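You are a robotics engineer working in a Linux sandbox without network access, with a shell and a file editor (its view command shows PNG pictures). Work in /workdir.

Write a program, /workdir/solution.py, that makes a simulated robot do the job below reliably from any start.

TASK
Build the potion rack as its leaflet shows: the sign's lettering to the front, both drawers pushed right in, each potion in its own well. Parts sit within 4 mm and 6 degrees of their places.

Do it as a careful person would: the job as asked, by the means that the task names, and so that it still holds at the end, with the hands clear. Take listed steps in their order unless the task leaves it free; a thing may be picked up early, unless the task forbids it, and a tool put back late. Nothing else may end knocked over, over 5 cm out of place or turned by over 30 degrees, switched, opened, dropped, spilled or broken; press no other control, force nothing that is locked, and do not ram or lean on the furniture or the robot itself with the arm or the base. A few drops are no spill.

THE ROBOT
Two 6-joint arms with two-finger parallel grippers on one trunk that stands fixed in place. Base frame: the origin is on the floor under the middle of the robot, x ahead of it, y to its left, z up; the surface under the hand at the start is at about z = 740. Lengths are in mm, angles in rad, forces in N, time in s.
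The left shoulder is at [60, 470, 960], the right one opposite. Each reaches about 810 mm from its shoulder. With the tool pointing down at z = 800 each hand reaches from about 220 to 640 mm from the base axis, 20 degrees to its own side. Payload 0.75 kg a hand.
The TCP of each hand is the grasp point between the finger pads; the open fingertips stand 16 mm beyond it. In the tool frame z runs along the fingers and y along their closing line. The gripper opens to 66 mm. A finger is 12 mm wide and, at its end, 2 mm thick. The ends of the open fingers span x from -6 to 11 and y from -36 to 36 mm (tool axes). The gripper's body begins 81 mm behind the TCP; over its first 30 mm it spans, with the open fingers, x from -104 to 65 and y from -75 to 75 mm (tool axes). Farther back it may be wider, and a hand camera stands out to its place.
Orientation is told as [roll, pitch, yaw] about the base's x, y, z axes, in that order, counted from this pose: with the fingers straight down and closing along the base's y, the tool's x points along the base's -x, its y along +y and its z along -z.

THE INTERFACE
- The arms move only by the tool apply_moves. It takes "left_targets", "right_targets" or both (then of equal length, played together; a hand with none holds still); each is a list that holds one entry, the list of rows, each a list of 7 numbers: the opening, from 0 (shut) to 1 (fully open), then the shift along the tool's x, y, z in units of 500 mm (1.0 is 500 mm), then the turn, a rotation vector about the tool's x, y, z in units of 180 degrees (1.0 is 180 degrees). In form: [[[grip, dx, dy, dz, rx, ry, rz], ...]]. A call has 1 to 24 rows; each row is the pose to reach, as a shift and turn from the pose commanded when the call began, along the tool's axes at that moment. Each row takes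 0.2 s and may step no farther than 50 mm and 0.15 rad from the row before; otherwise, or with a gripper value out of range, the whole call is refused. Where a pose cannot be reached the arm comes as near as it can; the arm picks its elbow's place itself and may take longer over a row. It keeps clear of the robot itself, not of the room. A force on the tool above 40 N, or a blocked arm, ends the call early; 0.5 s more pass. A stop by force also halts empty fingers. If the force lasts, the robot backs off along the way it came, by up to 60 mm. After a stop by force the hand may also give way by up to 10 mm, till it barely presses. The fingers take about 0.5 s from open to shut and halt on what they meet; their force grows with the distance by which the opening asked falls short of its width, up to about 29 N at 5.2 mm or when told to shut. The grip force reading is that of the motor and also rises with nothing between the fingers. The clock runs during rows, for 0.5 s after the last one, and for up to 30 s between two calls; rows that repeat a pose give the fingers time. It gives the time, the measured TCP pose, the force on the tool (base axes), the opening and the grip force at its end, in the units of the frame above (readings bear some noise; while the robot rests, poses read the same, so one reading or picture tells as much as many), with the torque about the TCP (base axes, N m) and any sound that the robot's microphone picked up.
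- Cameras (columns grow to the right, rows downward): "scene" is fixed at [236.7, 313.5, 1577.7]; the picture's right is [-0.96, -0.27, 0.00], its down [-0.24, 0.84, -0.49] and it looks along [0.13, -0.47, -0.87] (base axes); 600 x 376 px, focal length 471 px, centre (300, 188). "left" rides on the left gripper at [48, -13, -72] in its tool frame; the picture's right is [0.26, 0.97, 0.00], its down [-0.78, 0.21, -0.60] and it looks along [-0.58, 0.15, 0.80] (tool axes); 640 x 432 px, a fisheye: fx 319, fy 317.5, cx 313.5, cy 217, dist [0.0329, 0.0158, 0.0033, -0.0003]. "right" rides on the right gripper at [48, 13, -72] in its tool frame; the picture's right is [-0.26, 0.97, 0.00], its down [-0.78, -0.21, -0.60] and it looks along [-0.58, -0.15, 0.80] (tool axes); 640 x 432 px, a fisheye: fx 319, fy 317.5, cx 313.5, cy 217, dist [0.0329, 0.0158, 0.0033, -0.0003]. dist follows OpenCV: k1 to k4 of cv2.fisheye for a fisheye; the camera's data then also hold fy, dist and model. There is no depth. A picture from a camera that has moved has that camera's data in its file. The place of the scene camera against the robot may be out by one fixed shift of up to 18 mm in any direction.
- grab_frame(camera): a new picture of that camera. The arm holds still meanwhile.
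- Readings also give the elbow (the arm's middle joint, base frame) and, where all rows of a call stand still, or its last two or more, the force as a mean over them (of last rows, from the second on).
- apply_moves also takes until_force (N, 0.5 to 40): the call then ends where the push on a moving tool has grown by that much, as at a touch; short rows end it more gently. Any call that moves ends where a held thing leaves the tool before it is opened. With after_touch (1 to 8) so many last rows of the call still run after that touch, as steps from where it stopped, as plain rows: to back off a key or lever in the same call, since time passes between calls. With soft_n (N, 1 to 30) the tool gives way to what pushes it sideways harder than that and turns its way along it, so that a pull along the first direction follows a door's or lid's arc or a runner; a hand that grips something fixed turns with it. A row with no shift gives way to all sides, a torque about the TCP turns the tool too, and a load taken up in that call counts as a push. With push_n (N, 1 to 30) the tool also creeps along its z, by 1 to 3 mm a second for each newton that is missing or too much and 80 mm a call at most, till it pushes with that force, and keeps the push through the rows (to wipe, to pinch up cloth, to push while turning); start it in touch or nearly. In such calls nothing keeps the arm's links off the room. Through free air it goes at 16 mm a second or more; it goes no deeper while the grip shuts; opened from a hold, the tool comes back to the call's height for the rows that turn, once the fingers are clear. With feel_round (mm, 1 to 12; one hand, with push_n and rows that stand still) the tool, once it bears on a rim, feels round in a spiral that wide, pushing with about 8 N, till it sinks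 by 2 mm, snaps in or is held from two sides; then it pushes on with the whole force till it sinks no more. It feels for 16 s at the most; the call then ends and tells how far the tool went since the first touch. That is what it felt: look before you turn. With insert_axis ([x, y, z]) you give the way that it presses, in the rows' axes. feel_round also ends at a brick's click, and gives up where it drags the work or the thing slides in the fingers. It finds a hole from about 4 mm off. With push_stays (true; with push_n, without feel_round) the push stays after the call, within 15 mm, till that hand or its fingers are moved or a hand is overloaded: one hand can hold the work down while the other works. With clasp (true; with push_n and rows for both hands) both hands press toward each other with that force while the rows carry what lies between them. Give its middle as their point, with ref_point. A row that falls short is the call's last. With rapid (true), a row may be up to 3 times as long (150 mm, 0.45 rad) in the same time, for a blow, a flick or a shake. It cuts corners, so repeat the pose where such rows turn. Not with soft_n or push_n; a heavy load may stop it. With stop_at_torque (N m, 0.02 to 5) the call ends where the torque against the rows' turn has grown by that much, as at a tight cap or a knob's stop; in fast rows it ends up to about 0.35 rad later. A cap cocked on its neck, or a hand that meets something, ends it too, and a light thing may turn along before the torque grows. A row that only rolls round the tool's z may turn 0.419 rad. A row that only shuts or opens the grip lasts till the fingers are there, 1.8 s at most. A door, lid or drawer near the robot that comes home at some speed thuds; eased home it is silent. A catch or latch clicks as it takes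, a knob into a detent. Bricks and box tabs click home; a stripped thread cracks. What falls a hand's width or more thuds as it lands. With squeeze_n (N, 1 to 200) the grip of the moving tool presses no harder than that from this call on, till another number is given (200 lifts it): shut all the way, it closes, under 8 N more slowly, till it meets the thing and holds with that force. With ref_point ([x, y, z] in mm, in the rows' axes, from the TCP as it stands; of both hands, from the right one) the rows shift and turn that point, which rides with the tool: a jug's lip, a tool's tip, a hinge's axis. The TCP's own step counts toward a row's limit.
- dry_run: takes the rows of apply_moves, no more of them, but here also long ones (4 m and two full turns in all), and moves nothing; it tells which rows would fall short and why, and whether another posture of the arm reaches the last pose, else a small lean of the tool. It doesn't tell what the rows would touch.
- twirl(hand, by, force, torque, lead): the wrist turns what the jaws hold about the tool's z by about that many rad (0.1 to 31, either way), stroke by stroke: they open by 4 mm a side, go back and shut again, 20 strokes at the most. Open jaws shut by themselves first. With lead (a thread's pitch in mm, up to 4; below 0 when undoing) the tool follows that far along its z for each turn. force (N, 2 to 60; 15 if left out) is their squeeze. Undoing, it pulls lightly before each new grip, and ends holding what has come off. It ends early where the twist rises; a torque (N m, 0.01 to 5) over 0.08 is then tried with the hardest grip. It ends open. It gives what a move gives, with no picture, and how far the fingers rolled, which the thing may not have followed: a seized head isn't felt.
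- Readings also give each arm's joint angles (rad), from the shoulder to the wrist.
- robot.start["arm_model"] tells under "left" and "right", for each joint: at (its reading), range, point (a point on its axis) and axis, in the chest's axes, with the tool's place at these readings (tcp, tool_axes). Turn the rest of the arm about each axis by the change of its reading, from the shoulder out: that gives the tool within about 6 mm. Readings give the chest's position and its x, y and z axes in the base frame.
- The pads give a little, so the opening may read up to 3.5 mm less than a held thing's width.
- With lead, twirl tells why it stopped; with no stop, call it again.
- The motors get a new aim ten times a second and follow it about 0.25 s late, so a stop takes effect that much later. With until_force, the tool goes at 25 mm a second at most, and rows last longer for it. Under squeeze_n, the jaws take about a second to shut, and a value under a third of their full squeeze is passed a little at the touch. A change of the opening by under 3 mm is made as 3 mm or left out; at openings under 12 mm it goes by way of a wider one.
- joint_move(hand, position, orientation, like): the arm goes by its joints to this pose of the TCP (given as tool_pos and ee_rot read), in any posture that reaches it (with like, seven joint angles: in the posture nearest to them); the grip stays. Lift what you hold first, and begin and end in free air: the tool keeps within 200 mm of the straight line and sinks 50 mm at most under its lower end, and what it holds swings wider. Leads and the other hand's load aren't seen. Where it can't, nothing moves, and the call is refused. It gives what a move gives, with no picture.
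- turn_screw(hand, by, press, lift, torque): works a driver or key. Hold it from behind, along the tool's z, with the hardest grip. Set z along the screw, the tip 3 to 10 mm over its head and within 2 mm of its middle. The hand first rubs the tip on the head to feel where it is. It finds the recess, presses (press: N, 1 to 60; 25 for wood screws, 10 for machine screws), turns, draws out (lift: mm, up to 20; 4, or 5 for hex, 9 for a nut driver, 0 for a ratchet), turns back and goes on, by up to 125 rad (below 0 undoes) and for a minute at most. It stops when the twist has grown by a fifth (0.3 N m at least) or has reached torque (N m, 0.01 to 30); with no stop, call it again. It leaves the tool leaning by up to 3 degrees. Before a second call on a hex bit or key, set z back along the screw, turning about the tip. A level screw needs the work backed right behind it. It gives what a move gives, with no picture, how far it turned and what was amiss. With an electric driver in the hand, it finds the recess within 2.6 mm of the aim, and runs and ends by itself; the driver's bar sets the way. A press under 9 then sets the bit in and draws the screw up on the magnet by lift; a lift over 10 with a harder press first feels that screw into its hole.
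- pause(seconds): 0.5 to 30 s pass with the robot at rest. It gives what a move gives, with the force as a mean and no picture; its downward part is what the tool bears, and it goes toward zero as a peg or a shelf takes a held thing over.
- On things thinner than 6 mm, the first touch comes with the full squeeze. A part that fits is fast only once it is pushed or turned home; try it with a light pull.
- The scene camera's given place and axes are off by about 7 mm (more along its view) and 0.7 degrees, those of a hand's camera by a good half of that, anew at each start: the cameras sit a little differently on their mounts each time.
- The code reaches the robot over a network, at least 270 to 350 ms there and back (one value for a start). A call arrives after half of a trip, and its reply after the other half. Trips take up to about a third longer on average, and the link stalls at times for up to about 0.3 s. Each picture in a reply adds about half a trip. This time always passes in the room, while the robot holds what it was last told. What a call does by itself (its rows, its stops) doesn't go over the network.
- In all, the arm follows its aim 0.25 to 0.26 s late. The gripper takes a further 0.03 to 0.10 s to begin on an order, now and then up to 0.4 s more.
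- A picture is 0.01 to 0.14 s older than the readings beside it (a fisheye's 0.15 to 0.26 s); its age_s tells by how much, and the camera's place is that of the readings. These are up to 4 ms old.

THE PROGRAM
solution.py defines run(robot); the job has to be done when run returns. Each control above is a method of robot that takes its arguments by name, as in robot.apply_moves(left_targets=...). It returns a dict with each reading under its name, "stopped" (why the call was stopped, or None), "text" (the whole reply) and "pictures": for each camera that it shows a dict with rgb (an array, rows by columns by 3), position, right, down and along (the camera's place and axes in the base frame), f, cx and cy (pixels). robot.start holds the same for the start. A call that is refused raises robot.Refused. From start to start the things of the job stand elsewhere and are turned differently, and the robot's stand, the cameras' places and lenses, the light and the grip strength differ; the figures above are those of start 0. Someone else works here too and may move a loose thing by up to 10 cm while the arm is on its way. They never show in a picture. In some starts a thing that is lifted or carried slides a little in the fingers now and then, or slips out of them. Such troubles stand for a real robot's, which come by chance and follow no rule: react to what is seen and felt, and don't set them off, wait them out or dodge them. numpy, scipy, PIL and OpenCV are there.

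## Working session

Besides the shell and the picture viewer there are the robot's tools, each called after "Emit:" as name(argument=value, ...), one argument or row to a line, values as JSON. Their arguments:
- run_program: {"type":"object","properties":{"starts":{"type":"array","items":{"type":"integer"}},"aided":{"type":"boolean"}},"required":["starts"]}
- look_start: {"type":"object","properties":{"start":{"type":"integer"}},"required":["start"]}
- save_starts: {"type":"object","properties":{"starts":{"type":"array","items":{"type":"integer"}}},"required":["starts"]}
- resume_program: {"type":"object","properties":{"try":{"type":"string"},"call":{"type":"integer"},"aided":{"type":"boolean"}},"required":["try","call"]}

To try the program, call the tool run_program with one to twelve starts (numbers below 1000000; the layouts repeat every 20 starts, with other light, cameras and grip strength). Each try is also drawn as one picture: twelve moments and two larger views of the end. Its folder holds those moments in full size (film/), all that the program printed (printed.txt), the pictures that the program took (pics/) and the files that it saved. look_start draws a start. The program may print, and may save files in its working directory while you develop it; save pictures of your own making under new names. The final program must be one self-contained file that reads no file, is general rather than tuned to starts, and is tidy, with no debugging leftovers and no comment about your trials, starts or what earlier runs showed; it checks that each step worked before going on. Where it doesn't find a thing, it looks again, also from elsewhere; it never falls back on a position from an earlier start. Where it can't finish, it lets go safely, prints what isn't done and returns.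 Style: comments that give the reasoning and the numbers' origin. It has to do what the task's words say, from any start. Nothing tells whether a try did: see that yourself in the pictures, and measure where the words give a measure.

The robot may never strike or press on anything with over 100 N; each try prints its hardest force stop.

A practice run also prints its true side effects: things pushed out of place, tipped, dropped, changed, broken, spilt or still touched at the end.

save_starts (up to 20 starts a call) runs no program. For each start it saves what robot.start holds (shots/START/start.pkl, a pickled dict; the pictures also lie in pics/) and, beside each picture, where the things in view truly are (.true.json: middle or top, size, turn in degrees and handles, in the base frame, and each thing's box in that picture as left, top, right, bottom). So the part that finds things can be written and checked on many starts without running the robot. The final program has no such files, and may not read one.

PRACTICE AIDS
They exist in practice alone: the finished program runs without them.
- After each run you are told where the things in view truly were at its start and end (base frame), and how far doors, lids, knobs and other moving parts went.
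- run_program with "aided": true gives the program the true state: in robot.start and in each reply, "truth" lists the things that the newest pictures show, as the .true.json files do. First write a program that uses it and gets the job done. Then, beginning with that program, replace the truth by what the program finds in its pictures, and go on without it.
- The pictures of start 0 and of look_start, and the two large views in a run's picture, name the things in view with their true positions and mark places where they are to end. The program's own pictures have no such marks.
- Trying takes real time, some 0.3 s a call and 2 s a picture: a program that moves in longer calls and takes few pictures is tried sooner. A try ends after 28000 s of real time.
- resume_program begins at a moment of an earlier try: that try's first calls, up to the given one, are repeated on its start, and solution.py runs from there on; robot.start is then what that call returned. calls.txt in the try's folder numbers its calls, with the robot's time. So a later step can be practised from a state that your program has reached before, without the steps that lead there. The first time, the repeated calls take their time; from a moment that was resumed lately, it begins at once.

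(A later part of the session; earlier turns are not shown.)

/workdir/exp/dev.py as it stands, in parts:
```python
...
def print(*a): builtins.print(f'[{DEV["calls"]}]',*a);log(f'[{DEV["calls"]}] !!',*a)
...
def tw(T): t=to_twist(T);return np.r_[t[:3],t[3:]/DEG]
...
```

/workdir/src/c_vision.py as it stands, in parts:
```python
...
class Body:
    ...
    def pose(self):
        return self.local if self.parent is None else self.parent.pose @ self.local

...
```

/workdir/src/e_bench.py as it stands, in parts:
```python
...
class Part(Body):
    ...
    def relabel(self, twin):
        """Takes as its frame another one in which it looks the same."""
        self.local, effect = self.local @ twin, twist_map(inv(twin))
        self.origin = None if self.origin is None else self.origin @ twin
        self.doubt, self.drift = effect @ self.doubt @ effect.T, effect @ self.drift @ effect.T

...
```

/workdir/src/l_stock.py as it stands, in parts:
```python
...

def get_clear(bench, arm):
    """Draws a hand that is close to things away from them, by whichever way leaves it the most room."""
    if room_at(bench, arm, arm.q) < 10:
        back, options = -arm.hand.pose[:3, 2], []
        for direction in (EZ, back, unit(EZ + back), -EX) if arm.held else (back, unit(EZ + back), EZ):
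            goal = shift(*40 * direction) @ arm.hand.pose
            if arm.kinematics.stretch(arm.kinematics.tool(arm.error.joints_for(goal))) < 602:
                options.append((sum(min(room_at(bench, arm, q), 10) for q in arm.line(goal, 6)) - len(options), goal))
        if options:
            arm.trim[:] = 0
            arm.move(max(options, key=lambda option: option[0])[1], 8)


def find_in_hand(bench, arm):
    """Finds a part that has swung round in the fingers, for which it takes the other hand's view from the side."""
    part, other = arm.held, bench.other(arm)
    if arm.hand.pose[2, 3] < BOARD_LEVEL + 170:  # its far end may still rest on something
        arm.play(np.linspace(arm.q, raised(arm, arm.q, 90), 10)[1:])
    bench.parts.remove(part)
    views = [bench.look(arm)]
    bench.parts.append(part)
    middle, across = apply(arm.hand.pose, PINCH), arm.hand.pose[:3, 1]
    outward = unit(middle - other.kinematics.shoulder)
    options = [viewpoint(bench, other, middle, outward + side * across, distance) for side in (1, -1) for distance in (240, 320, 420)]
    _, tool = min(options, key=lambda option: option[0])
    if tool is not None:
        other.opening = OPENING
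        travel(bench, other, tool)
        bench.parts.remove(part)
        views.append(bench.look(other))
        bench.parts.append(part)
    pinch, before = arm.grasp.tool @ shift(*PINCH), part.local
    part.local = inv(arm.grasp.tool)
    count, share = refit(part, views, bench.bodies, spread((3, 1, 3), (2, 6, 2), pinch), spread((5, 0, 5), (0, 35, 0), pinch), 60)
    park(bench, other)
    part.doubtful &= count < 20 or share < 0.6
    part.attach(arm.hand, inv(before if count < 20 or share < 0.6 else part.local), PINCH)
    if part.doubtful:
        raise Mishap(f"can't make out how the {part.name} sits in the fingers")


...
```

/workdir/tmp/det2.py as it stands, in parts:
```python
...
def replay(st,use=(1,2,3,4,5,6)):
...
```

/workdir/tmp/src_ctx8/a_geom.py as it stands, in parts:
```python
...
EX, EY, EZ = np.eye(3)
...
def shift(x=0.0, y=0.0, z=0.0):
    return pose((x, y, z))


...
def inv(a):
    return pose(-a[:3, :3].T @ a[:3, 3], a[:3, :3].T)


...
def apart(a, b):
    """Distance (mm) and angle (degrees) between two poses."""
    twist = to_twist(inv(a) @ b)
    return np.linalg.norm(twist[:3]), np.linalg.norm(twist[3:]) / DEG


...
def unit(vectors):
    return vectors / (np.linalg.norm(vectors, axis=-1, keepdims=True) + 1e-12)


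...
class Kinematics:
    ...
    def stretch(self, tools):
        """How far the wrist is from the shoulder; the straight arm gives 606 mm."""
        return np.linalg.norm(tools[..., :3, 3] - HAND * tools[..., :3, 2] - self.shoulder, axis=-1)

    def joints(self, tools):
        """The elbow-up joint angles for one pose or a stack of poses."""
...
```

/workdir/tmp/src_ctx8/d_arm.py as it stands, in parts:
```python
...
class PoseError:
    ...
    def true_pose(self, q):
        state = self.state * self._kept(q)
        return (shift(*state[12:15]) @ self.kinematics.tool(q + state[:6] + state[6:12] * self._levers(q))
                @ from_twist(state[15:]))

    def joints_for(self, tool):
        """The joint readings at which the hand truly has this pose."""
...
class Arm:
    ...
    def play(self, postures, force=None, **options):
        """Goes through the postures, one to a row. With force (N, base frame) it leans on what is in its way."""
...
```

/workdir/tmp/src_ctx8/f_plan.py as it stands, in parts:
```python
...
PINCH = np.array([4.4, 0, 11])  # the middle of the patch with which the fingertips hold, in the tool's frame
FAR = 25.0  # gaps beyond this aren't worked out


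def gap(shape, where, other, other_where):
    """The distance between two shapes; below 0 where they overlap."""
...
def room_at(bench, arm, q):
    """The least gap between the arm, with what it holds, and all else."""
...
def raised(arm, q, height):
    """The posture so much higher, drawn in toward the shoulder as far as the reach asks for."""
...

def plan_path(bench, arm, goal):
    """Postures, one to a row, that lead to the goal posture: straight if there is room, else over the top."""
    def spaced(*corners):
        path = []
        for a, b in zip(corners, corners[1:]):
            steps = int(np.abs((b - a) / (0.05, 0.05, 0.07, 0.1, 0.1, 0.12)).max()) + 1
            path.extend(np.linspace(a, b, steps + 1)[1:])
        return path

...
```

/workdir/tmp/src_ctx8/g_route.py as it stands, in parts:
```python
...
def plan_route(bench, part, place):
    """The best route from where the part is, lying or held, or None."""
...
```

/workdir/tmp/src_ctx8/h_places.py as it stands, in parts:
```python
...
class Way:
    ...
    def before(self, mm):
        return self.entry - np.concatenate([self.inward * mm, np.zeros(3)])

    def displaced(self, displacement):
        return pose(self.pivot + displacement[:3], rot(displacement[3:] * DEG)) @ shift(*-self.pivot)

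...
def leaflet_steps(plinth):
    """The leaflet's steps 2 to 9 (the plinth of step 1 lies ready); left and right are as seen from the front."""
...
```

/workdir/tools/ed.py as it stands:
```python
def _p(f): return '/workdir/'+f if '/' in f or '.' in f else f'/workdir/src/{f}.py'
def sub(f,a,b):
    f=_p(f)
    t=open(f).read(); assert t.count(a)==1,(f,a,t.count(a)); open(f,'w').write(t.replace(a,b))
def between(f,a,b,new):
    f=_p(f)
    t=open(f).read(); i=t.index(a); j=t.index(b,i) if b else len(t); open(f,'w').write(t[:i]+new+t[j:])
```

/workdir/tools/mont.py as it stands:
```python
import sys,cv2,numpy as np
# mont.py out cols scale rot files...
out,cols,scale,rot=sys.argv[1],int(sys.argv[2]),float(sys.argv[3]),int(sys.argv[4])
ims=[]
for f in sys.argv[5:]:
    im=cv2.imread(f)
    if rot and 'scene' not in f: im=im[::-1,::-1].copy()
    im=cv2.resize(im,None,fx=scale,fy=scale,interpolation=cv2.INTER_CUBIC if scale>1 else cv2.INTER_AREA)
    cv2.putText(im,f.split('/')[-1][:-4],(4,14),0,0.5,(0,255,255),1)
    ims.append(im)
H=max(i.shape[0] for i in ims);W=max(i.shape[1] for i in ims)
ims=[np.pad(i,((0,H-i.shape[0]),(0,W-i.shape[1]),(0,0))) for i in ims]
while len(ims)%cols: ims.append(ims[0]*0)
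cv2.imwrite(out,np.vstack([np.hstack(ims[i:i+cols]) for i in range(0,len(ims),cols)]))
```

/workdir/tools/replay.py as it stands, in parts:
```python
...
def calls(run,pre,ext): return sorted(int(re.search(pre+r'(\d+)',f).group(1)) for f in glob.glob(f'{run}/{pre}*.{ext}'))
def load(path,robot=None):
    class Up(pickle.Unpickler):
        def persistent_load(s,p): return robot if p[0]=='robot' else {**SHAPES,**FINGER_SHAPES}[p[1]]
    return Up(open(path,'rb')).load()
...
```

```bash
cd /workdir; grep -E "seek.*True \[|!!|pick_up|hand_over|\] seat |put_down|settle_in|push_dr|SOUND" runs/032_start19/log.txt | awk '/DROP sign/{f=1} f' | cut -c1-170 | head -50
```

```text
[379] !! DROP sign row 5 of 16 at [ 100.3 -106.5  161.1   -2.    -4.6    2. ]
   SOUND 380 heard: thud
[380] !! dropped
[381] !! the sign has slipped out
   seek sign (True, 170) True [ 101.4 -117.6  -21.5  133.1  -16.8  109.4] err[  8.5 -25.9 -32.4] 5s
   seek sign (True, 35) True [ 100.8 -115.1  -18.7 -134.7   21.7 -111.8] err[  8.3 -21.2 -29.6] 9s
[387] !! SKIP sign no hand can get at the sign
[388] pick_up drawer R 0.4 p[-19  0 21] z[ -0 -0 -10] cam[10 -3 -0] str411
[396] seat left drawer R 1.2 p[-19  0 21] z[ 0 -0 -10] cam[10 -0 0] str576 pivot[42.5 28.5  0. ] entry[-68.   -2.2   2.5   0.    0.   -6. ]
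[397] !! DROP drawer row 4 of 21 at [  -7.4 -269.6  141.1    0.6    0.4  -15.6]
   SOUND 398 heard: thud
[398] !! dropped
[399] !! the drawer has slipped out
   seek drawer (True, 170) True [  -7.6 -267.7   -1.     0.3   -0.5  -18.5] err[ 1.3  0.3 -1. ] 8s
   seek drawer (True, 35) True [  -8.3 -268.1    0.5    0.1   -0.1  -18.4] err[ 0.7 -0.1  0.5] 23s
[407] pick_up drawer R 0.4 p[-19  0 21] z[ 0  0 -10] cam[ 9 -3 0] str409
[416] seat left drawer R 1.2 p[-19  0 21] z[ 0 -0 -10] cam[10 -0 0] str576 pivot[42.5 28.5  0. ] entry[-68.   -2.2   2.5   0.    0.   -6. ]
[437] push_drawer left drawer
[452] pick_up drawer R 0.7 p[-19  0 21] z[ 0  0 -10] cam[10 2 0] str449
[455] !! the right hand's camera doesn't see the rack where it was
[462] settle_in left drawer [-0.1  5.8 -0.3  0.3  0.6 -0.3]
[462] pick_up drawer R 0.3 p[-19  0 21] z[ -0  0 -10] cam[-10 -2  0] str456
[472] seat right drawer R 1.9 p[-19  0 21] z[ 0 -0 -10] cam[-10  0 -0] str533 pivot[42.5 28.5  0. ] entry[-68.   -2.2   2.5   0.    0.   -6. ]
[520] !! can't find the tread
   seek sign (True, 170) True [  14.7 -233.6   82.9   -3.5   94.4 -122.5] err[ -92.3 -155.8   81.7] 7s
[550] !! can't find the tread
   seek sign (True, 170) True [  16.  -233.2   84.5   -3.4   94.8 -121.9] err[ -91.  -155.4   83.1] 7s
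[580] !! can't find the tread
[580] !! SKIP right drawer too many
   seek sign (True, 170) True [ 143.3 -178.3  -35.8 -105.3  -24.1  140.5] err[ 11.4 -86.  -37.7] 4s
   seek sign (True, 35) True [ 141.7 -178.3  -36.2 -104.9  -24.1  140.7] err[  9.7 -86.  -37.9] 7s
[587] pick_up blue potion R 0.1 p[ 0 0 21] z[-3 7 -7] cam[-2 7 7] str365
[599] seat blue potion R 0.2 p[ 0 0 21] z[ 7 -0 -7] cam[ 7 -0 7] str518 pivot[7.8 7.8 0. ] entry[-1.6 -1.6  7.  -4.9  4.9  0. ]
[600] !! DROP blue potion row 4 of 42 at [ -96.5 -298.    82.1   -5.8    0.9  115.4]
[601] !! dropped
[602] !! the blue potion has slipped out
[632] !! can't find the blue potion
   seek blue potion (True, 170) True [-166.6 -189.7  -33.4   28.4  -87.1  112.7] err[ -4.2 283.3 -28.6] 4s
   seek blue potion (True, 35) True [-149.3 -208.2  -49.    34.1   -0.9 -131.9] err[  4.1 284.7 -28.7] 11s
[642] pick_up green potion R 0.6 p[ 0 0 21] z[ -1 -2 -10] cam[ 3 9 -3] str403
[652] seat green potion R 0.2 p[ 0 0 21] z[ 2  2 -10] cam[-7 -7 -3] str534 pivot[7.8 7.8 0. ] entry[-1.6 -1.6  7.  -4.9  4.9  0. ]
[653] !! DROP green potion row 12 of 29 at [ -67.7 -116.6  116.    -5.7   12.1  -99. ]
   SOUND 654 heard: thud
[654] !! dropped
   SOUND 655 heard: thud, thud
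[655] !! the green potion has slipped out
[684] !! can't find the green potion
[714] !! can't find the green potion
   seek green potion (True, 1000) True [-169.4 -132.2  -57.1   -0.3   -3.1   73.3] err[242.5 -24.8 705.9] 17s
[735] !! a closer look doesn't bear out the green potion
```

View /workdir/runs/032_start19/film.png

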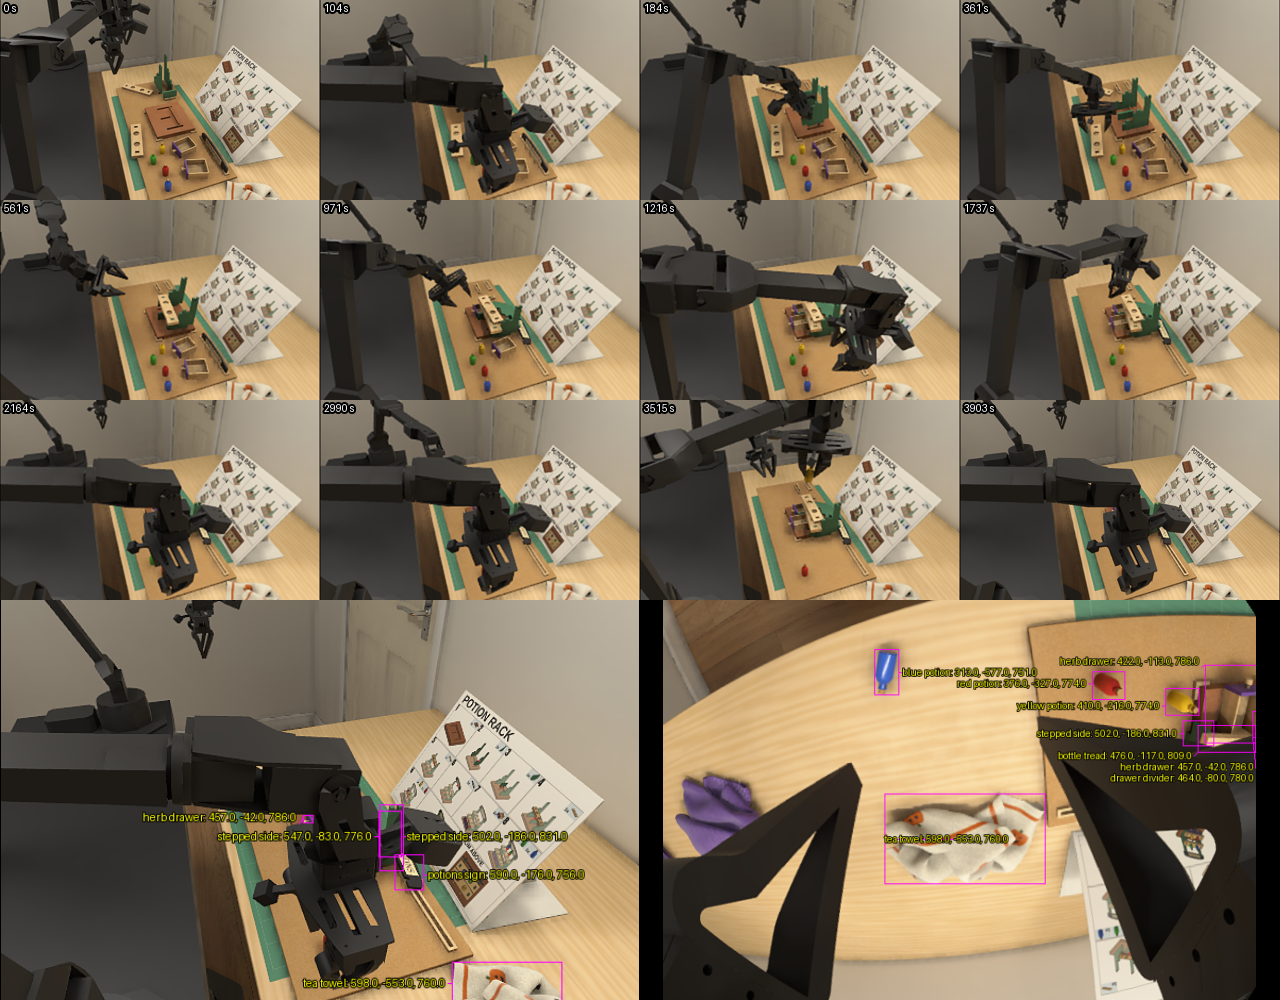

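```bash
cd /workdir && head -c 1500 runs/032_start19/printed.txt; awk '/seat upper tread/{f=1} /DROP sign/{exit} f' runs/032_start19/log.txt | grep -v -E "lean|checkpoint" | cut -c1-200 | head -90; grep -E "^(2[0-9]0|3[0-9]0) " runs/032_start19/calls.txt | tr '\n' ';'
```

```text
[237] the right hand's camera doesn't see the rack where it was
[248] the tread has slid in the fingers
[254] the tread has slid in the fingers
[257] no free path for the right arm
[259] no free path for the right arm
[261] no free path for the right arm
[269] the tread has slid in the fingers
[294]     seating upper tread -> False [-7.2  2.  24.   4.7 -2.4  0.5]
[296] the tread has slid in the fingers
[297] POSTURE DIFFERS [0.831, 1.154, 0.22, -0.29, 1.868, 2.358] [0.83, 1.117, 0.291, -0.288, 1.834, 2.368]
[304] the right hand's camera doesn't see the rack where it was
[328]     seating upper tread -> False [-3.9  0.7 24.  10.  -2.5  0.3]
[330] the tread has slid in the fingers
[350] the right hand's camera doesn't see the rack where it was
[350] SKIP upper tread too many
[353] no free path for the right arm
[379] DROP sign row 5 of 16 at [ 100.3 -106.5  161.1   -2.    -4.6    2. ]
[380] dropped
[381] the sign has slipped out
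[387] SKIP sign no hand can get at the sign
[397] DROP drawer row 4 of 21 at [  -7.4 -269.6  141.1    0.6    0.4  -15.6]
[398] dropped
[399] the drawer has slipped out
[455] the right hand's camera doesn't see the rack where it was
[520] can't find the tread
[550] can't find the tread
[580] can't find the tread
[580] SKIP right drawer too many
[600] DROP blue potion row 4 of 42 at [ -96.5 -298.    82.1   -5.8    0.9  115.4]
[601] dropped
[602] the blue potion has slipped out
[632] can't find the blue potion
[653] DROP green potion row 12 of 29 at [ -67.[234] seat upper tread R 0.7 p[0 0 9] z[ 0  1 -10] cam[ -0 -10 -1] str583 pivot[0. 0. 0.] entry[-2.  -1.3 12.6  0.  -7.   0. ]
   look237 r marks=89,0.90 hand[  79.  -150.6 -102.5    7.1    0.2   -1.3] tread=68,0.96 w=41.2 slid[0.7 0.2] at[ 13.6  -2.8 125.5  -0.3  -6.8  -0. ] err[-0.2  0.2  1.4]
[237] !! the right hand's camera doesn't see the rack where it was
   look243 l marks=553,0.42 hand[-2.9  1.4 -1.4  0.2 -0.1  0.1] side:101,0.07 side:84,0.06 tread:133,0.08
   look244 r marks=133,0.84 hand[ 1.3 -3.7  0.4 -0.   0.5 -0.2] tread=103,0.83 w=41.2 slid[0.5 0.9] at[-170.8 -423.5  249.9   -7.     6.8  -88.6] err[-0.8 -4.4  1.8] side:20,0.00
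[244] seat upper tread R 0.8 p[0 0 9] z[ 0  1 -10] cam[ -0 -10 -1] str583 pivot[0. 0. 0.] entry[-2.  -1.3 12.6  0.  -7.   0. ]
   look248 r marks=119,0.44 hand[-2.5  1.2 -0.4  0.2  0.3  0. ] tread=83,0.95 w=40.8 slid[4.5 4.7] at[ 12.7   1.  129.4   5.1  -7.2   0.3] err[-1.2  1.3  2.3] side:32,0.10 side:18,0.22 tread:23,0.12
[248] !! the tread has slid in the fingers
   look251 r marks=98,0.67 hand[ 3.8 -1.  -0.2 -0.5 -0.3  0. ] tread=77,0.94 w=40.8 slid[0.9 3.4] at[-26.2  -4.4 123.9   8.3  -6.7   0.5] err[-0.  -2.4  0.8] side:19,0.11
[251] seat upper tread R 2.0 p[-0 1 13] z[ -0  0 -10] cam[ -0 -10 -0] str598 pivot[0. 0. 0.] entry[-2.  -1.3 12.6  0.  -7.   0. ]
   look254 r marks=143,0.36 hand[-0.3  1.7 -1.   0.6  0.1 -0. ] tread=74,0.86 w=40.8 slid[2.  7.9] at[ 12.9  -0.4 130.1   4.3  -7.8  -0.1] err[-2.1 -2.   2. ] side:34,0.00 side:33,0.12 tread:23,0.08
[254] !! the tread has slid in the fingers
   look257 r marks=129,0.53 hand[-0.4  0.4  0.8 -0.3 -0.  -0.2] tread=74,0.92 w=40.8 slid[1.4 5.8] at[-27.    0.4 123.6   9.8  -7.    0.4] err[-1.8 -0.8  0.4] side:48,0.08
[257] seat upper tread R 1.5 p[-0 1 13] z[ 0  2 -10] cam[ 0 10 2] str569 pivot[0. 0. 0.] entry[-2.  -1.3 12.6  0.  -7.   0. ]
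[257] !! no free path for the right arm
   look259 r marks=128,0.55 hand[-0.3 -0.6 -0.2 -0.1  0.   0. ] tread=73,0.92 w=40.8 slid[0.1 0.1] at[ -27.2    0.6  125.    11.    15.4 -178.5] err[-1.  -0.6  0.8] side:48,0.08
[259] seat upper tread R 2.0 p[ 0 -1 13] z[ 0  2 -10] cam[ 0 10 2] str569 pivot[0. 0. 0.] entry[-2.  -1.3 12.6  0.  -7.   0. ]
[259] !! no free path for the right arm
   look261 r marks=131,0.54 hand[ 0.  -0.3 -0.1  0.  -0.  -0. ] tread=74,0.92 w=40.8 slid[0.1 0.1] at[ -27.2    0.9  126.8   11.1   15.5 -178.5] err[-1.  -1.3  0.6] side:52,0.08
[261] seat upper tread R 2.7 p[ 0 -1 13] z[ 0  2 -10] cam[ 0 10 2] str569 pivot[0. 0. 0.] entry[-2.  -1.3 12.6  0.  -7.   0. ]
[261] !! no free path for the right arm
   look263 r marks=104,0.67 hand[ 1.3  0.3  0.2 -0.  -0.1 -0.1] tread=74,0.88 w=40.8 slid[0.1 0.1] at[ -26.7   -0.5  128.4   11.7   15.6 -178.2] err[-1.6 -1.7  1.2] side:30,0.17
[263] seat upper tread R 3.1 p[ 0 -1 13] z[ 0  2 -10] cam[ 0 10 2] str569 pivot[0. 0. 0.] entry[-2.  -1.3 12.6  0.  -7.   0. ]
   look267 r marks=120,0.55 hand[ 2.3  0.2 -0.2 -0.   0.2 -0.5] tread=72,0.95 w=40.8 slid[0.2 0.4] at[ 14.5  -0.4 131.9   0.3  -7.1   0.3] err[-0.3  1.6  1.9] tread:40,0.02
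   look269 r marks=117,0.53 hand[ 0.4 -0.1  0.1  0.  -0.1 -0. ] tread=74,0.89 w=40.8 slid[1.8 7.2] at[ 12.7   0.2 115.8   6.9  -7.2   0.9] err[-0.2  2.3  1.7] tread:48,0.04
[269] !! the tread has slid in the fingers
   look272 r marks=86,0.83 hand[-0.2  0.3 -0.1  0.  -0.1  0. ] tread=67,0.97 w=40.8 slid[0.2 0.9] at[  7.3  -7.5 150.3   7.4  -7.1   1. ] err[-0.6  2.6  1.2]
[272] seat upper tread R 1.1 p[ 0 -1 13] z[ 0  1 -10] cam[ 0 10 1] str586 pivot[0. 0. 0.] entry[-2.  -1.3 12.6  0.  -7.   0. ]
   look275 r marks=101,0.66 hand[ 1.   0.1  0.1  0.1 -0.  -0.1] tread=65,0.95 w=40.8 slid[0.2 1. ] at[ 11.8  -1.8 128.5  -0.3  -6.5   0.1] err[0.  2.3 1.5] tread:29,0.00
   look277 r marks=107,0.61 hand[ 0.5  0.  -0.2 -0.1 -0.  -0.1] tread=73,0.96 w=40.8 slid[0.6 3. ] at[ 13.3   0.2 119.9   2.2  -7.3   0.4] err[-0.6  3.   1.8] tread:39,0.03
    sweep (array([0., 1., 0.]), 6.794117647058823, np.float64(4.0)) [-1.8 -1.5 11.1 -0.  -7.2 -0.1]
    sweep (array([1., 0., 0.]), 1.5, np.float64(4.0)) [-1.   4.7  5.2 -0.5 -7.  -0.1]
   look289 r marks=136,0.42 hand[ 0.2 -0.4 -0.2 -0.  -0.  -0. ] tread=58,0.93 w=40.8 slid[ 3.2 14.8] at[ 13.3   7.1 104.2  11.4  -7.3   0.8] err[-0.6  2.7  1. ] side:25,0.04 tread:55,0.02
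   look293 r marks=101,0.57 hand[ 1.8 -0.4 -0.2  0.1 -0.1 -0.3] tread=73,0.86 w=40.8 slid[ 4.3 19.2] at[ 11.    3.6 106.2   4.8  -2.7   0.5] err[-0.3  4.   1.2] side:17,0.06 tread:22,0.09
[294] !!     seating upper tread -> False [-7.2  2.  24.   4.7 -2.4  0.5]
   look296 r marks=82,0.73 hand[-0.6 -0.2  0.4  0.1 -0.3 -0.1] tread=78,0.86 w=40.8 slid[ 4.7 20.9] at[  9.3  -4.6 125.3   1.1  -6.6   0.2] err[0.5 4.2 1.3]
[296] !! the tread has slid in the fingers
[297] !! POSTURE DIFFERS [0.831, 1.154, 0.22, -0.29, 1.868, 2.358] [0.83, 1.117, 0.291, -0.288, 1.834, 2.368]
   look299 r marks=120,0.52 hand[ 1.7 -0.6 -1.4 -0.2  0.1 -0.2] tread=87,0.80 w=40.8 slid[0.9 3.9] at[-33.   -5.4 116.5  -3.3  -6.6   0.4] err[-1.8  2.   1.4] side:23,0.22 divider:22,0.00
[299] seat upper tread R 0.5 p[ 0 -0 12] z[ 0  3 -10] cam[ -0 -10 -3] str559 pivot[0. 0. 0.] entry[-2.  -1.3 12.6  0.  -7.   0. ]
   look304 r marks=120,0.52 hand[   2.5   47.8  -11.   -46.7   -2.  -173.6] tread=87,0.80 w=40.8 slid[3.9 4.4] at[ 15.2  -3.2 126.7   0.5  -7.2  -0.1] err[ 0.3 -1.3  1.6] side:23,0.22 divider:22,0.00
[304] !! the right hand's camera doesn't see the rack where it was
   look309 l marks=558,0.44 hand[-0.8 -0.  -0.7 -0.1  0.2  0. ] side:111,0.04 side:84,0.06 tread:115,0.12
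   look310 r marks=127,0.83 hand[ 1.7 -3.1 -1.3  0.1  0.2 -0. ] tread=102,0.98 w=40.8 slid[3.8 4.3] at[-171.7 -424.8  243.7  -10.8   10.5  -88.5] err[-2.1 -4.8  3.5] side:19,0.00
[310] seat upper tread R 0.8 p[-0 0 12] z[ 0  3 -10] cam[ -0 -10 -3] str559 pivot[0. 0. 0.] entry[-2.  -1.3 12.6  0.  -7.   0. ]
   look314 r marks=123,0.42 hand[-0.4  0.5  0.5 -0.1  0.1  0. ] tread=78,0.92 w=40.8 slid[3.8 4.4] at[ 11.7  -2.4 126.7  -0.1  -6.5   0.1] err[-0.1 -1.4  1.6] side:29,0.04 side:28,0.14 tread:18,0.04
   look316 r marks=120,0.44 hand[-0.2 -0.6 -0.6 -0.3  0.  -0.1] tread=74,0.88 w=40.8 slid[3.8 4.4] at[ 13.6  -2.3 115.1  -0.1  -6.6   0.2] err[-0.2 -1.3  1. ] side:35,0.03 side:16,0.30 tread:18,0.04
    sweep (array([0., 1., 0.]), 6.794117647058823, np.float64(7.0)) [-4.4 -3.   6.3 -0.2 -6.9  0. ]
    sweep (array([1., 0., 0.]), 1.5, np.float64(7.0)) [-4.5 -2.2  1.4 -0.3 -6.8 -0.1]
   look324 r marks=99,0.40 hand[ 0.3  0.2 -0.2  0.1 -0.   0. ] tread=76,0.93 w=40.8 slid[ 4.1 13.4] at[11.9 -1.  99.7  9.1 -7.6  0.3] err[ 1.  -0.1  0.5] side:28,0.00 side:16,0.19 tread:16,0.04
   look327 r marks=133,0.47 hand[-0.2 -0.1 -0.1 -0.1 -0.  -0. ] tread=61,0.89 w=40.8 slid[ 5.3 23.8] at[13.1 -0.9 98.7 10.3 -3.   0.2] err[ 0.7 -0.1  0.6] side:32,0.06 side:22,0.05 tread:15,0.02
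[328] !!     seating upper tread -> False [-3.9  0.7 24.  10.  -2.5  0.3]
   look330 r marks=150,0.49 hand[ 0.  -1.1  0.2 -0.1 -0.  -0.3] tread=66,0.87 w=40.8 slid[ 5.2 23.5] at[ 14.7  -1.3 130.9  -0.4  -6.5   0.2] err[ 1.9 -0.2  0.8] side:25,0.04 side:30,0.00 tread:21,0.02
[330] !! the tread has slid in the fingers
   look333 r marks=152,0.57 hand[ 1.3  1.3  0.   0.  -0.1  0. ] tread=64,0.89 w=40.8 slid[0.2 0.1] at[-27.8  -5.3 125.2  -1.1  -6.2   0.1] err[ 0.5 -1.2  1.1] side:54,0.07
[333] seat upper tread R 0.8 p[-0 0 15] z[ 0  1 -10] cam[ 0 10 1] str580 pivot[0. 0. 0.] entry[-2.  -1.3 12.6  0.  -7.   0. ]
   look337 r marks=109,0.52 hand[ 2.9  0.   0.2  0.1  0.  -0.4] tread=73,0.93 w=40.8 slid[0.3 0.2] at[ 13.7   0.6 127.1  -0.   -6.7   0.3] err[0.9 2.6 1.1] tread:39,0.05
   look339 r marks=111,0.54 hand[-0.1 -0.4  0.4  0.1 -0.1 -0.1] tread=74,0.88 w=40.8 slid[0.4 0.3] at[ 12.4  -2.7 113.7  -0.4  -7.   -0. ] err[0.5 3.4 1.6] drawer:26,0.50 tread:41,0.02
    sweep (array([0., 1., 0.]), 6.794117647058823, np.float64(6.297119118999012)) [-2.3 -2.7  8.3 -0.3 -6.8  0.2]
    sweep (array([1., 0., 0.]), 1.5, np.float64(6.297119118999012)) [-3.7 -2.4 -1.1 -0.7 -6.4  0.4]
   look347 r marks=114,0.49 hand[ 0.7  0.4 -1.  -0.1  0.  -0. ] tread=70,0.86 w=40.8 slid[2.2 7.7] at[11.9 -4.8 89.6 -8.4 -6.6 -0. ] err[1.  3.3 1.5] drawer:22,0.24 tread:55,0.07
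   look350 r marks=114,0.49 hand[-2.1 -0.2  3.3  5.2  7.6  1.2] tread=70,0.86 w=40.8 slid[2.2 7.7] at[ 9.5 -3.9 85.7 -0.9 -1.2  0.2] err[0.3 3.2 1.7] drawer:22,0.24 tread:55,0.07
[350] !! the right hand's camera doesn't see the rack where it was
[350] !! SKIP upper tread too many
[353] put_down [344.3  19.6 749.2   0.1  -0.1 178.8]
[353] !! no free path for the right arm
   STOPPED 354 stopped in row 15 (right hand): the force on the tool changed by as much as was asked; the commanded pose now lies on the row's line, as far along as the tool got
   look361 l marks=455,0.41 hand[-1.1 -0.8  0.7  0.2  0.   0.1] side:105,0.03 side:91,0.05 tread:79,0.07
[361] pick_up sign R 0.3 p[ 0 0 27] z[-0 5 -9] cam[-0 -9 -5] str519
   look365 r marks=51,0.96 hand[ 1.  -2.   0.5 -0.5  0.   0. ] sign=17,1.00 at[  93.2 -223.4    0.9   -0.6   -0.3   -1. ] err[ 1.1 -1.2  0.9]
   look369 r marks=37,0.97 hand[-0.   0.7  0.6  0.1 -0.1  0.1] sign=146,0.94 at[  93.4 -224.5    0.7   -0.1    0.4   -0.2] err[ 1.5 -2.4  0.7]
   look378 r marks=17,1.00 hand[-0.2 -1.8  0.2  0.   0.1 -0. ] sign=47,0.78 w=4.8 slid[1.5 0.9] at[  92.3 -223.4   34.1   -0.3   -0.2   -0.2] err[ 1.2 -1.3  0.1]
[378] seat sign R 1.4 p[ 0 0 27] z[ 0 5 -9] cam[-0 -9 -5] str575 pivot[-3.  0.  0.] entry[  3.5  -2.5  19.5   0.  -10.    0. ]
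200 418.6 s apply_moves;210 434.8 s grab_frame;220 459.2 s apply_moves;230 475.6 s apply_moves;240 494.7 s apply_moves;250 519.7 s apply_moves;260 544.9 s apply_moves;270 572.2 s apply_moves;280 588.7 s apply_moves;290 604.4 s apply_moves;300 626.6 s apply_moves;310 648.7 s grab_frame;320 670.2 s apply_moves;330 684.2 s grab_frame;340 705.8 s apply_moves;350 719.2 s grab_frame;360 752.2 s apply_moves;370 774.1 s apply_moves;380 789.1 s apply_moves;390 834.8 s grab_frame;
```

```bash
cd /workdir && awk '/seat lower tread/{f=1} /seat upper tread/{print;exit} f' runs/032_start19/log.txt | grep -v -E "lean|checkpoint" | cut -c1-200 | tail -22; sed -n 233,238p runs/032_start19/calls.txt; ls runs/032_start19/pics | grep -E "^2[23]" | tr '\n' ' '; ls runs/032_start19/pics | head -5
```

```text
    sweep (array([0., 1., 0.]), 4.3235294117647065, np.float64(4.0)) [-1.3 -2.5 10.7 -0.2 -7.2 -0.1]
    sweep (array([1., 0., 0.]), 1.5, np.float64(4.0)) [-2.  -3.5  5.8 -0.5 -6.8 -0.5]
   look189 r marks=151,0.90 hand[-0.1 -0.4 -0.2 -0.1  0.  -0.1] tread=99,1.00 w=41.2 slid[0.4 0.5] at[-29.6  -2.2  59.6   0.   -6.8  -0.4] err[-0.4 -0.2  0.6]
   look192 r marks=147,0.91 hand[-0.  -0.4 -0.2 -0.1 -0.1 -0.1] tread=97,0.93 w=41.2 slid[0.4 0.6] at[-29.9  -1.8  57.6   0.2  -2.5  -0.3] err[-0.2 -0.8  0.5]
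    seating lower tread -> True [-1.1 -0.9  1.6  0.2 -2.5 -0.1]
   look196 r marks=276,0.98 hand[ 0.1  0.  -0.2  0.1 -0.   0.1] tread=89,0.93 at[-29.3  -0.8  56.9  -0.   -0.1   0.1] err[-0.3 -0.8  0.9]
   look198 r marks=360,0.96 hand[-0.2 -0.6  0.2 -0.2  0.  -0.1]
   refit tread 2 views 223,0.86 moved[ 0.1 -0.1 -0.1 -0.1  0.2 -0. ] err[-0.2 -0.8  0.5] 1s
   sits lower tread True [-0.2 -0.8  0.5  0.   0.1  0.2]
[198] settle_in lower tread [-0.2 -0.8  0.5  0.   0.1  0.2]
[198] pick_up tread L 0.7 p[0 0 9] z[ -0 -0 -10] cam[-7 7 0] str452
   look202 l marks=120,0.99 hand[-1.   0.9 -1.  -0.3 -0.  -0.2] tread=65,1.00 at[-72.9 268.8   0.6  -0.1   0.3  45.8] err[-0.9 -0.2  0.6]
   look206 l marks=96,1.00 hand[ 0.1  0.1  0.2  0.   0.1 -0.1] tread=66,1.00 at[-73.  268.9   0.6  -0.1   0.2  45.8] err[-0.9 -0.   0.6]
   look210 l marks=82,1.00 hand[ 0.2 -0.3 -0.1  0.1  0.   0. ] tread=68,0.99 w=41.2 slid[0.6 0.3] at[ -74.   269.6   33.6   -0.7    0.2 -134.2] err[-0.9  0.6  0.6]
[210] put_down [343.3  20.7 749.    0.    0.  178.8]
   look212 l marks=125,1.00 hand[ 0.5  1.2  1.  -0.2  0.3 -0.1] tread=68,1.00 w=41.2 slid[0.6 0.3] at[-142.3   91.3   29.2   -0.5   -0.5  179.6] err[-0.3  0.3  0.2]
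   look218 l marks=217,0.99 hand[-0.3 -0.4 -0.1 -0.  -0.1  0.1] tread=66,1.00 at[-138.7   89.1    0.     0.1    0.1  180. ] err[-0.7  0.1  0. ]
[218] pick_up tread R 1.0 p[0 0 9] z[ 0  1 -10] cam[ -0 -10 -1] str546
   look222 r marks=162,0.92 hand[-0.8 -0.5 -0.5 -0.1 -0.   0. ] tread=66,1.00 at[-138.8   89.     0.2    0.1   -0.1  180. ] err[-0.8 -0.   0.2]
   look226 r marks=100,0.92 hand[-0.1  0.1  0.3 -0.   0.   0. ] tread=66,1.00 at[-139.    88.9    0.2    0.1   -0.1  180. ] err[-1.  -0.1  0.2]
   look234 r marks=89,0.90 hand[ 0.2 -0.1 -0.3 -0.  -0.  -0. ] tread=68,0.96 w=41.2 slid[0.7 0.2] at[-139.7   89.2   35.     0.5    0.1  179.7] err[-0.6 -0.8  0. ]
[234] seat upper tread R 0.7 p[0 0 9] z[ 0  1 -10] cam[ -0 -10 -1] str583 pivot[0. 0. 0.] entry[-2.  -1.3 12.6  0.  -7.   0. ]
233 480.6 s apply_moves
234 480.9 s grab_frame
235 483.5 s apply_moves
236 484.7 s apply_moves
237 485.0 s grab_frame
238 487.0 s apply_moves
222_right.json 222_right.png 225_right.json 225_right.png 229_right.json 229_right.png 232_right.json 232_right.png 237_left.json 237_left.png 000_left.json
000_left.png
000_right.json
000_right.png
000_scene.json
```

```bash
cd /workdir && cat tools/replay.py; ./py tools/mont.py tmp/m.png 3 0.7 1 runs/032_start19/pics/229_right.png runs/032_start19/pics/232_right.png runs/032_start19/pics/237_left.png; ls runs/032_start19/state2*.pkl
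```

```text
"""Offline access to a dev run: state(run, call) -> bench at the last checkpoint; pic(run, call) -> (arm name, picture)."""
from off import *
import builtins,re,sys
builtins.CLASSES=globals()
def calls(run,pre,ext): return sorted(int(re.search(pre+r'(\d+)',f).group(1)) for f in glob.glob(f'{run}/{pre}*.{ext}'))
def load(path,robot=None):
    class Up(pickle.Unpickler):
        def persistent_load(s,p): return robot if p[0]=='robot' else {**SHAPES,**FINGER_SHAPES}[p[1]]
    return Up(open(path,'rb')).load()
def state(run,call):
    n=max(c for c in calls(run,'state','pkl') if c<=call)
    return load(f'{run}/state{n}.pkl')[0]
def pic(run,call):
    fs=[f for f in sorted(glob.glob(f'{run}/pics/*.png')) if '/000_' not in f];k=[c for c in calls(run,'fit','jpg') if c].index(call)
    p=json.load(open(fs[k][:-3]+'json'));p['rgb']=cv2.imread(fs[k])[...,::-1].copy()
    return ('left' if 'left' in os.path.basename(fs[k]) else 'right'),p
def draw(view,edges=None,scale=1.5,flip=True):
    im=cv2.resize(np.clip(view.rgb[...,::-1],0,255).astype('u1'),None,fx=scale,fy=scale,interpolation=cv2.INTER_CUBIC)
    if edges is not None and len(edges.owner):
        off=edges.offsets();pl,w,_=edges.match(off,0.8)
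        for p,ww in zip(edges.pixels+off[:,None]*edges.across,w):
            cv2.circle(im,tuple(((p+.5)*scale*16-8).astype(int)),16 if scale<2.5 else 28,(255,255,0) if ww>0.45 else (255,0,255),-1,cv2.LINE_AA,4)
    return im[::-1,::-1].copy() if flip else im
def grid(ims,cols,path):
    ims=list(ims);H=max(i.shape[0] for i in ims);W=max(i.shape[1] for i in ims)
    ims=[np.pad(i,((0,H-i.shape[0]),(0,W-i.shape[1]),(0,0))) for i in ims]
    while len(ims)%cols: ims.append(ims[0]*0)
    cv2.imwrite(path,np.vstack([np.hstack(ims[i:i+cols]) for i in range(0,len(ims),cols)]))
runs/032_start19/state218.pkl
runs/032_start19/state237.pkl
runs/032_start19/state248.pkl
runs/032_start19/state254.pkl
runs/032_start19/state257.pkl
runs/032_start19/state259.pkl
runs/032_start19/state261.pkl
runs/032_start19/state269.pkl
runs/032_start19/state296.pkl
```

View /workdir/tmp/m.png

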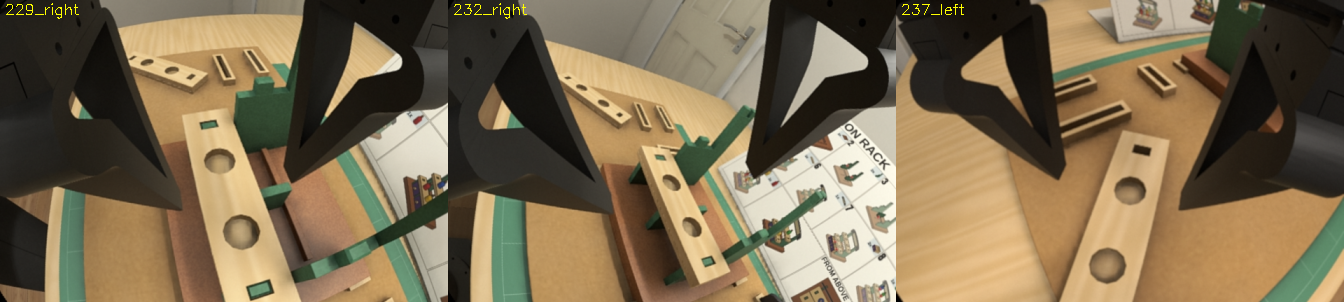

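```bash
cd /workdir && cat > tools/picat.py <<'E'
import sys,glob
run=sys.argv[1];g=[int(l.split()[0]) for l in open(run+'/calls.txt') if 'grab_frame' in l]
fs=sorted((f for f in glob.glob(run+'/pics/*.png') if '/000_' not in f),key=lambda f:int(f.split('/')[-1].split('_')[0]))
print(*[fs[g.index(int(c))] for c in sys.argv[2:]])
E
./py - <<'E'
from ed import *
sub('tools/replay.py','''    fs=[f for f in sorted(glob.glob(f'{run}/pics/*.png')) if '/000_' not in f];k=[c for c in calls(run,'fit','jpg') if c].index(call)''','''    fs=sorted((f for f in glob.glob(run+'/pics/*.png') if '/000_' not in f),key=lambda f:int(f.split('/')[-1].split('_')[0]));k=[int(l.split()[0]) for l in open(run+'/calls.txt') if 'grab_frame' in l].index(call)''')
E
./py tools/mont.py tmp/m.png 3 0.7 1 $(./py tools/picat.py runs/032_start19 234 237 243); cat tools/off.py
```

```text
import sys; sys.path.insert(0,'/workdir/src')
import glob,importlib,os
mod=os.path.basename(sorted(glob.glob('/workdir/src/[a-y]_*.py'))[-1])[:-3]
exec(f'from {mod} import *')
import pickle,json,time
np.set_printoptions(precision=1,suppress=True,linewidth=200)
KIND={'stepped side':'side','drawer divider':'divider','bottle tread':'tread','herb drawer':'drawer','potions sign':'sign'}
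def truthpose(t): return shift(t['centre'][0],t['centre'][1],t['foot_top_z'][0])@turn(EZ,t['yaw']+90)
def tw(T): t=to_twist(T);return np.r_[t[:3],t[3:]/DEG]
def alltruth(st):
    th={}
    for c in ['scene','left','right']:
        for t in json.load(open(f'/workdir/shots/{st}/pics/000_{c}.true.json'))['things']: th[(t['name'],tuple(t['centre']))]=t
    return list(th.values())
class Fake:
    def __init__(s,st): s.start=pickle.load(open(f'/workdir/shots/{st}/start.pkl','rb'))
def offline(st):
    b=Bench(Fake(st));T=alltruth(st)
    for t in T:
        n=KIND.get(t['name'],t['name'])
        if n=='potion rack plinth': b.plinth.local=truthpose(t)
        elif n in SHAPES: b.parts.append(Body(n,truthpose(t),SHAPES[n]))
    if not any(p.name=='divider' for p in b.parts): b.parts.append(Body('divider',b.plinth.pose@shift(60,148,0),SHAPES['divider']))
    return b
```

View /workdir/tmp/m.png

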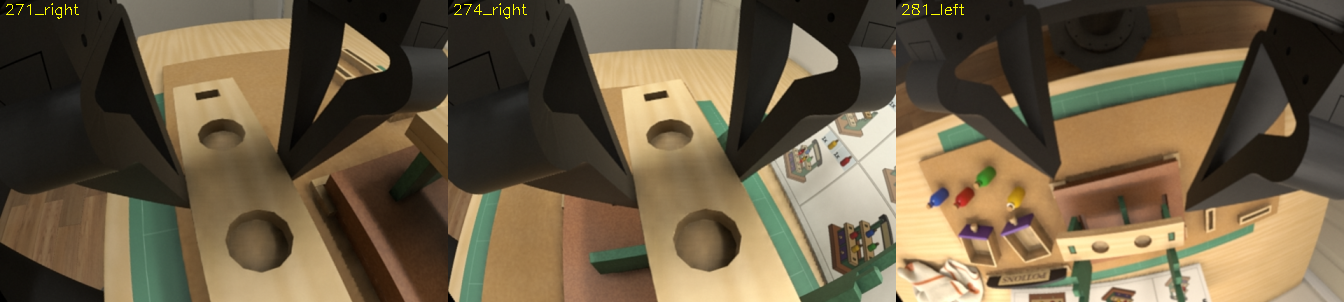

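```bash
cd /workdir && cat > tmp/p19.py <<'E'
from replay import *
run='runs/032_start19'
b=load(run+'/snap234.pkl')[0]
arm=b.arms[1];part=arm.held
steps=leaflet_steps(b.plinth);places={p.title:p for s in steps for p in s}
for p in b.parts:
    if p.place: p.place=places[p.place.title];p.place.part=p
pl=places['upper tread']
route=plan_route(b,part,pl);h=route.seat
print(h.way.entry,tw(h.twin))
part.relabel(inv(h.twin))
tool=pl.pose@h.way.displaced(h.way.before(20))@inv(part.local)
goal=arm.error.joints_for(tool)
path=plan_path(b,arm,goal)
np.set_printoptions(precision=2)
print('q0',arm.q,room_at(b,arm,arm.q))
for q in path:
    T=arm.error.true_pose(q);print(q,tw(inv(b.plinth.pose)@T@part.local).round(0),round(room_at(b,arm,q),1),round(arm.kinematics.stretch(arm.kinematics.tool(q))))
E
./py tmp/p19.py; grep -n "SHORT\|SOUND 23\|STOPPED 23" runs/032_start19/log.txt | head
```

```text
[-2.  -1.3 12.6  0.  -7.   0. ] [  0.   0.   0.   0.   0. 180.]
q0 [ 1.03  0.81  1.19  0.08  1.02 -0.56] 25.0
[ 0.98  0.8   1.16  0.07  1.05 -0.6 ] [-112.   79.   50.    0.   -1.   -0.] 24.5 538
[ 0.93  0.78  1.13  0.06  1.08 -0.65] [-85.  66.  66.   0.  -2.  -0.] 11.0 542
[ 0.88  0.77  1.1   0.05  1.11 -0.69] [-59.  52.  82.   0.  -3.   0.] 11.0 546
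[ 0.84  0.76  1.06  0.03  1.14 -0.74] [-34.  36.  98.   0.  -4.   0.] 6.9 550
[ 0.79  0.74  1.03  0.02  1.17 -0.78] [-10.  18. 114.   0.  -6.   0.] 5.4 554
[ 0.74  0.73  1.    0.01  1.2  -0.83] [ 13.  -2. 131.   0.  -7.   0.] 3.8 557
```

```bash
cd /workdir && cp -r src tmp/src_ctx9a && ./py - <<'E'
from ed import *
s=open('src/f_plan.py').read()
i=s.index('def plan_path(')
s=s[:i]+'''def way_out(bench, arm, q):
    """The posture 35 mm on, in the direction that gives the most room; the same one if none gives more."""
    tool, options = arm.kinematics.tool(q), [(4 * min(room_at(bench, arm, q), ROOMY) + 2, q)]
    back = -tool[:3, 2]
    for direction in (EZ, back, unit(EZ + back), unit(EZ - EX), -EX) if arm.held else (back, unit(EZ + back), EZ):
        if options[0][0] < 4 * ROOMY:
            tools = np.array([shift(*mm * direction) @ tool for mm in (5, 12, 22, 35)])
            postures = arm.kinematics.joints(tools)
            if arm.kinematics.stretch(tools).max() < 600:
                options.append((sum(min(room_at(bench, arm, p), ROOMY) for p in postures) - len(options), postures[-1]))
    return max(options, key=lambda option: option[0])[1]


def plan_path(bench, arm, goal):
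    """Postures, one to a row, that lead to the goal posture: straight if there is room, else over the top."""
    def distance(a, b):
        mm, degrees = apart(arm.kinematics.tool(a), arm.kinematics.tool(b))
        return mm + 1.5 * degrees  # a degree moves the far end of a part by 1.5 mm

    def room(q, wanted, growth):
        """The room at a posture, or None if it is too little. Near the path's ends it need only grow from theirs."""
        needed = min(wanted, *(own - 1 + growth * distance(q, end) for end, own in ends))
        found = room_at(bench, arm, q) if q[4] > 0.25 else -np.inf
        return found if found >= needed else None

    def rows(corners, *needs):
        coarse = [start]
        for a, b in zip(corners, corners[1:]):
            coarse.extend(np.linspace(a, b, int(np.ceil(np.abs((b - a) / JOINT_STEPS).max())) + 1)[1:])
        rooms = {0: ends[0][1]}
        for k in 1 + random.permutation(len(coarse) - 1):
            rooms[k] = room(coarse[k], *needs)
            if rooms[k] is None:
                return None
        # The less room there is, the shorter the rows: the arm then strays less, and no corner slips between two checks.
        path = []
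        for k, (a, b) in enumerate(zip(coarse, coarse[1:])):
            least = min(rooms[k], rooms[k + 1])
            steps = np.linspace(a, b, int(distance(a, b) / max(1.2 * least, 8)) + 2 if least < FAR else 2)[1:]
            if any(room(q, *needs) is None for q in steps[:-1]):
                return None
            path.extend(steps)
        return path or [goal]

    random, start, limits = np.random.default_rng(0), arm.q, arm.kinematics.limits
    ends = [(q, room_at(bench, arm, q)) for q in (start, goal)]
    outs = [way_out(bench, arm, q) for q in (start, goal)]
    heights = sorted(itertools.product((0, 50, 110, 180), repeat=2), key=sum)
    for wanted, growth, strays in (ROOMY, 0.25, 0), (ROOMY, 0.25, 1), (14, 0.15, 0), (14, 0.1, 3), (8, 0.04, 3):
        for rises, _ in itertools.product(heights, range(max(strays, 1))):
            first, last = (raised(arm, q, rise) if rise else q for q, rise in zip(outs, rises))
            stray = (first + last) / 2 + random.normal((0, -0.3, 0, 0, 0, 0), (0.25, 0.2, 0.25, 0.4, 0.3, 0.7))
            corners = np.array([start, outs[0], first, stray if strays else first, last, outs[1], goal])
            if ((corners[2:] > limits[:, 0]) & (corners[2:] < limits[:, 1])).all():
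                if path := rows(corners, wanted, growth):
                    return path
    return None
'''
s=s.replace('''FAR = 25.0  # gaps beyond this aren't worked out
''','''FAR = 25.0  # gaps beyond this aren't worked out
ROOMY = 20.0  # twice what a moving hand strays from its path
JOINT_STEPS = np.array([0.05, 0.05, 0.07, 0.1, 0.1, 0.12])  # rad to a row, which is up to about 35 mm
''')
open('src/f_plan.py','w').write(s)
between('src/l_stock.py','def get_clear(','def find_in_hand(','''def get_clear(bench, arm):
    """Draws a hand that is close to things away from them."""
    if room_at(bench, arm, arm.q) < 10:
        arm.trim[:] = 0
        arm.play(np.linspace(arm.q, way_out(bench, arm, arm.q), 6)[1:])


''')
E
cat tools/ed.py; grep -n "def get_clear" -A10 src/l_stock.py; time ./py tmp/p19.py
```

```text
def _p(f): return '/workdir/'+f if '/' in f or '.' in f else f'/workdir/src/{f}.py'
def sub(f,a,b):
    f=_p(f)
    t=open(f).read(); assert t.count(a)==1,(f,a,t.count(a)); open(f,'w').write(t.replace(a,b))
def between(f,a,b,new):
    f=_p(f)
    t=open(f).read(); i=t.index(a); j=t.index(b,i) if b else len(t); open(f,'w').write(t[:i]+new+t[j:])
102:def get_clear(bench, arm):
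103-    """Draws a hand that is close to things away from them."""
104-    if room_at(bench, arm, arm.q) < 10:
105-        arm.trim[:] = 0
106-        arm.play(np.linspace(arm.q, way_out(bench, arm, arm.q), 6)[1:])
107-
108-
109-def find_in_hand(bench, arm):
110-    """Finds a part that has swung round in the fingers, for which it takes the other hand's view from the side."""
111-    part, other = arm.held, bench.other(arm)
112-    if arm.hand.pose[2, 3] < BOARD_LEVEL + 170:  # its far end may still rest on something
[-2.  -1.3 12.6  0.  -7.   0. ] [  0.   0.   0.   0.   0. 180.]
q0 [ 1.03  0.81  1.19  0.08  1.02 -0.56] 25.0
[ 0.98  0.77  1.17  0.06  1.07 -0.6 ] [-113.   76.   64.    0.   -1.   -0.] 25.0 536
[ 0.96  0.74  1.16  0.06  1.09 -0.63] [-100.   69.   78.    0.   -2.    0.] 24.1 538
[ 0.93  0.72  1.14  0.05  1.11 -0.65] [-87.  60.  93.   0.  -2.   0.] 22.8 539
[ 0.91  0.7   1.13  0.04  1.14 -0.67] [-75.  52. 108.   0.  -3.   0.] 25.0 541
[ 0.88  0.68  1.12  0.03  1.16 -0.69] [-63.  42. 122.   0.  -4.   0.] 25.0 542
[ 0.83  0.64  1.1   0.02  1.21 -0.74] [-41.  21. 151.   0.  -6.   0.] 25.0 545
[ 0.79  0.59  1.08  0.    1.26 -0.78] [-22.  -3. 181.  -0.  -7.  -0.] 25.0 548
[ 0.79  0.61  1.14  0.    1.19 -0.78] [-21.  -2. 155.  -0.  -7.  -0.] 25.0 540
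[ 0.79  0.63  1.19  0.    1.12 -0.78] [-21.  -2. 131.  -0.  -7.  -0.] 21.5 533
[ 0.77  0.66  1.13  0.01  1.15 -0.8 ] [-10.  -2. 131.  -0.  -7.  -0.] 20.4 541
[ 0.75  0.7   1.07  0.01  1.18 -0.81] [  2.  -2. 131.  -0.  -7.  -0.] 14.1 550
[ 0.75  0.71  1.04  0.01  1.19 -0.82] [  8.  -2. 131.  -0.  -7.  -0.] 9.3 554
[ 0.74  0.73  1.    0.01  1.2  -0.83] [ 13.  -2. 131.   0.  -7.   0.] 3.8 557
real	0m2.782s
user	0m2.694s
sys	0m0.052s
```

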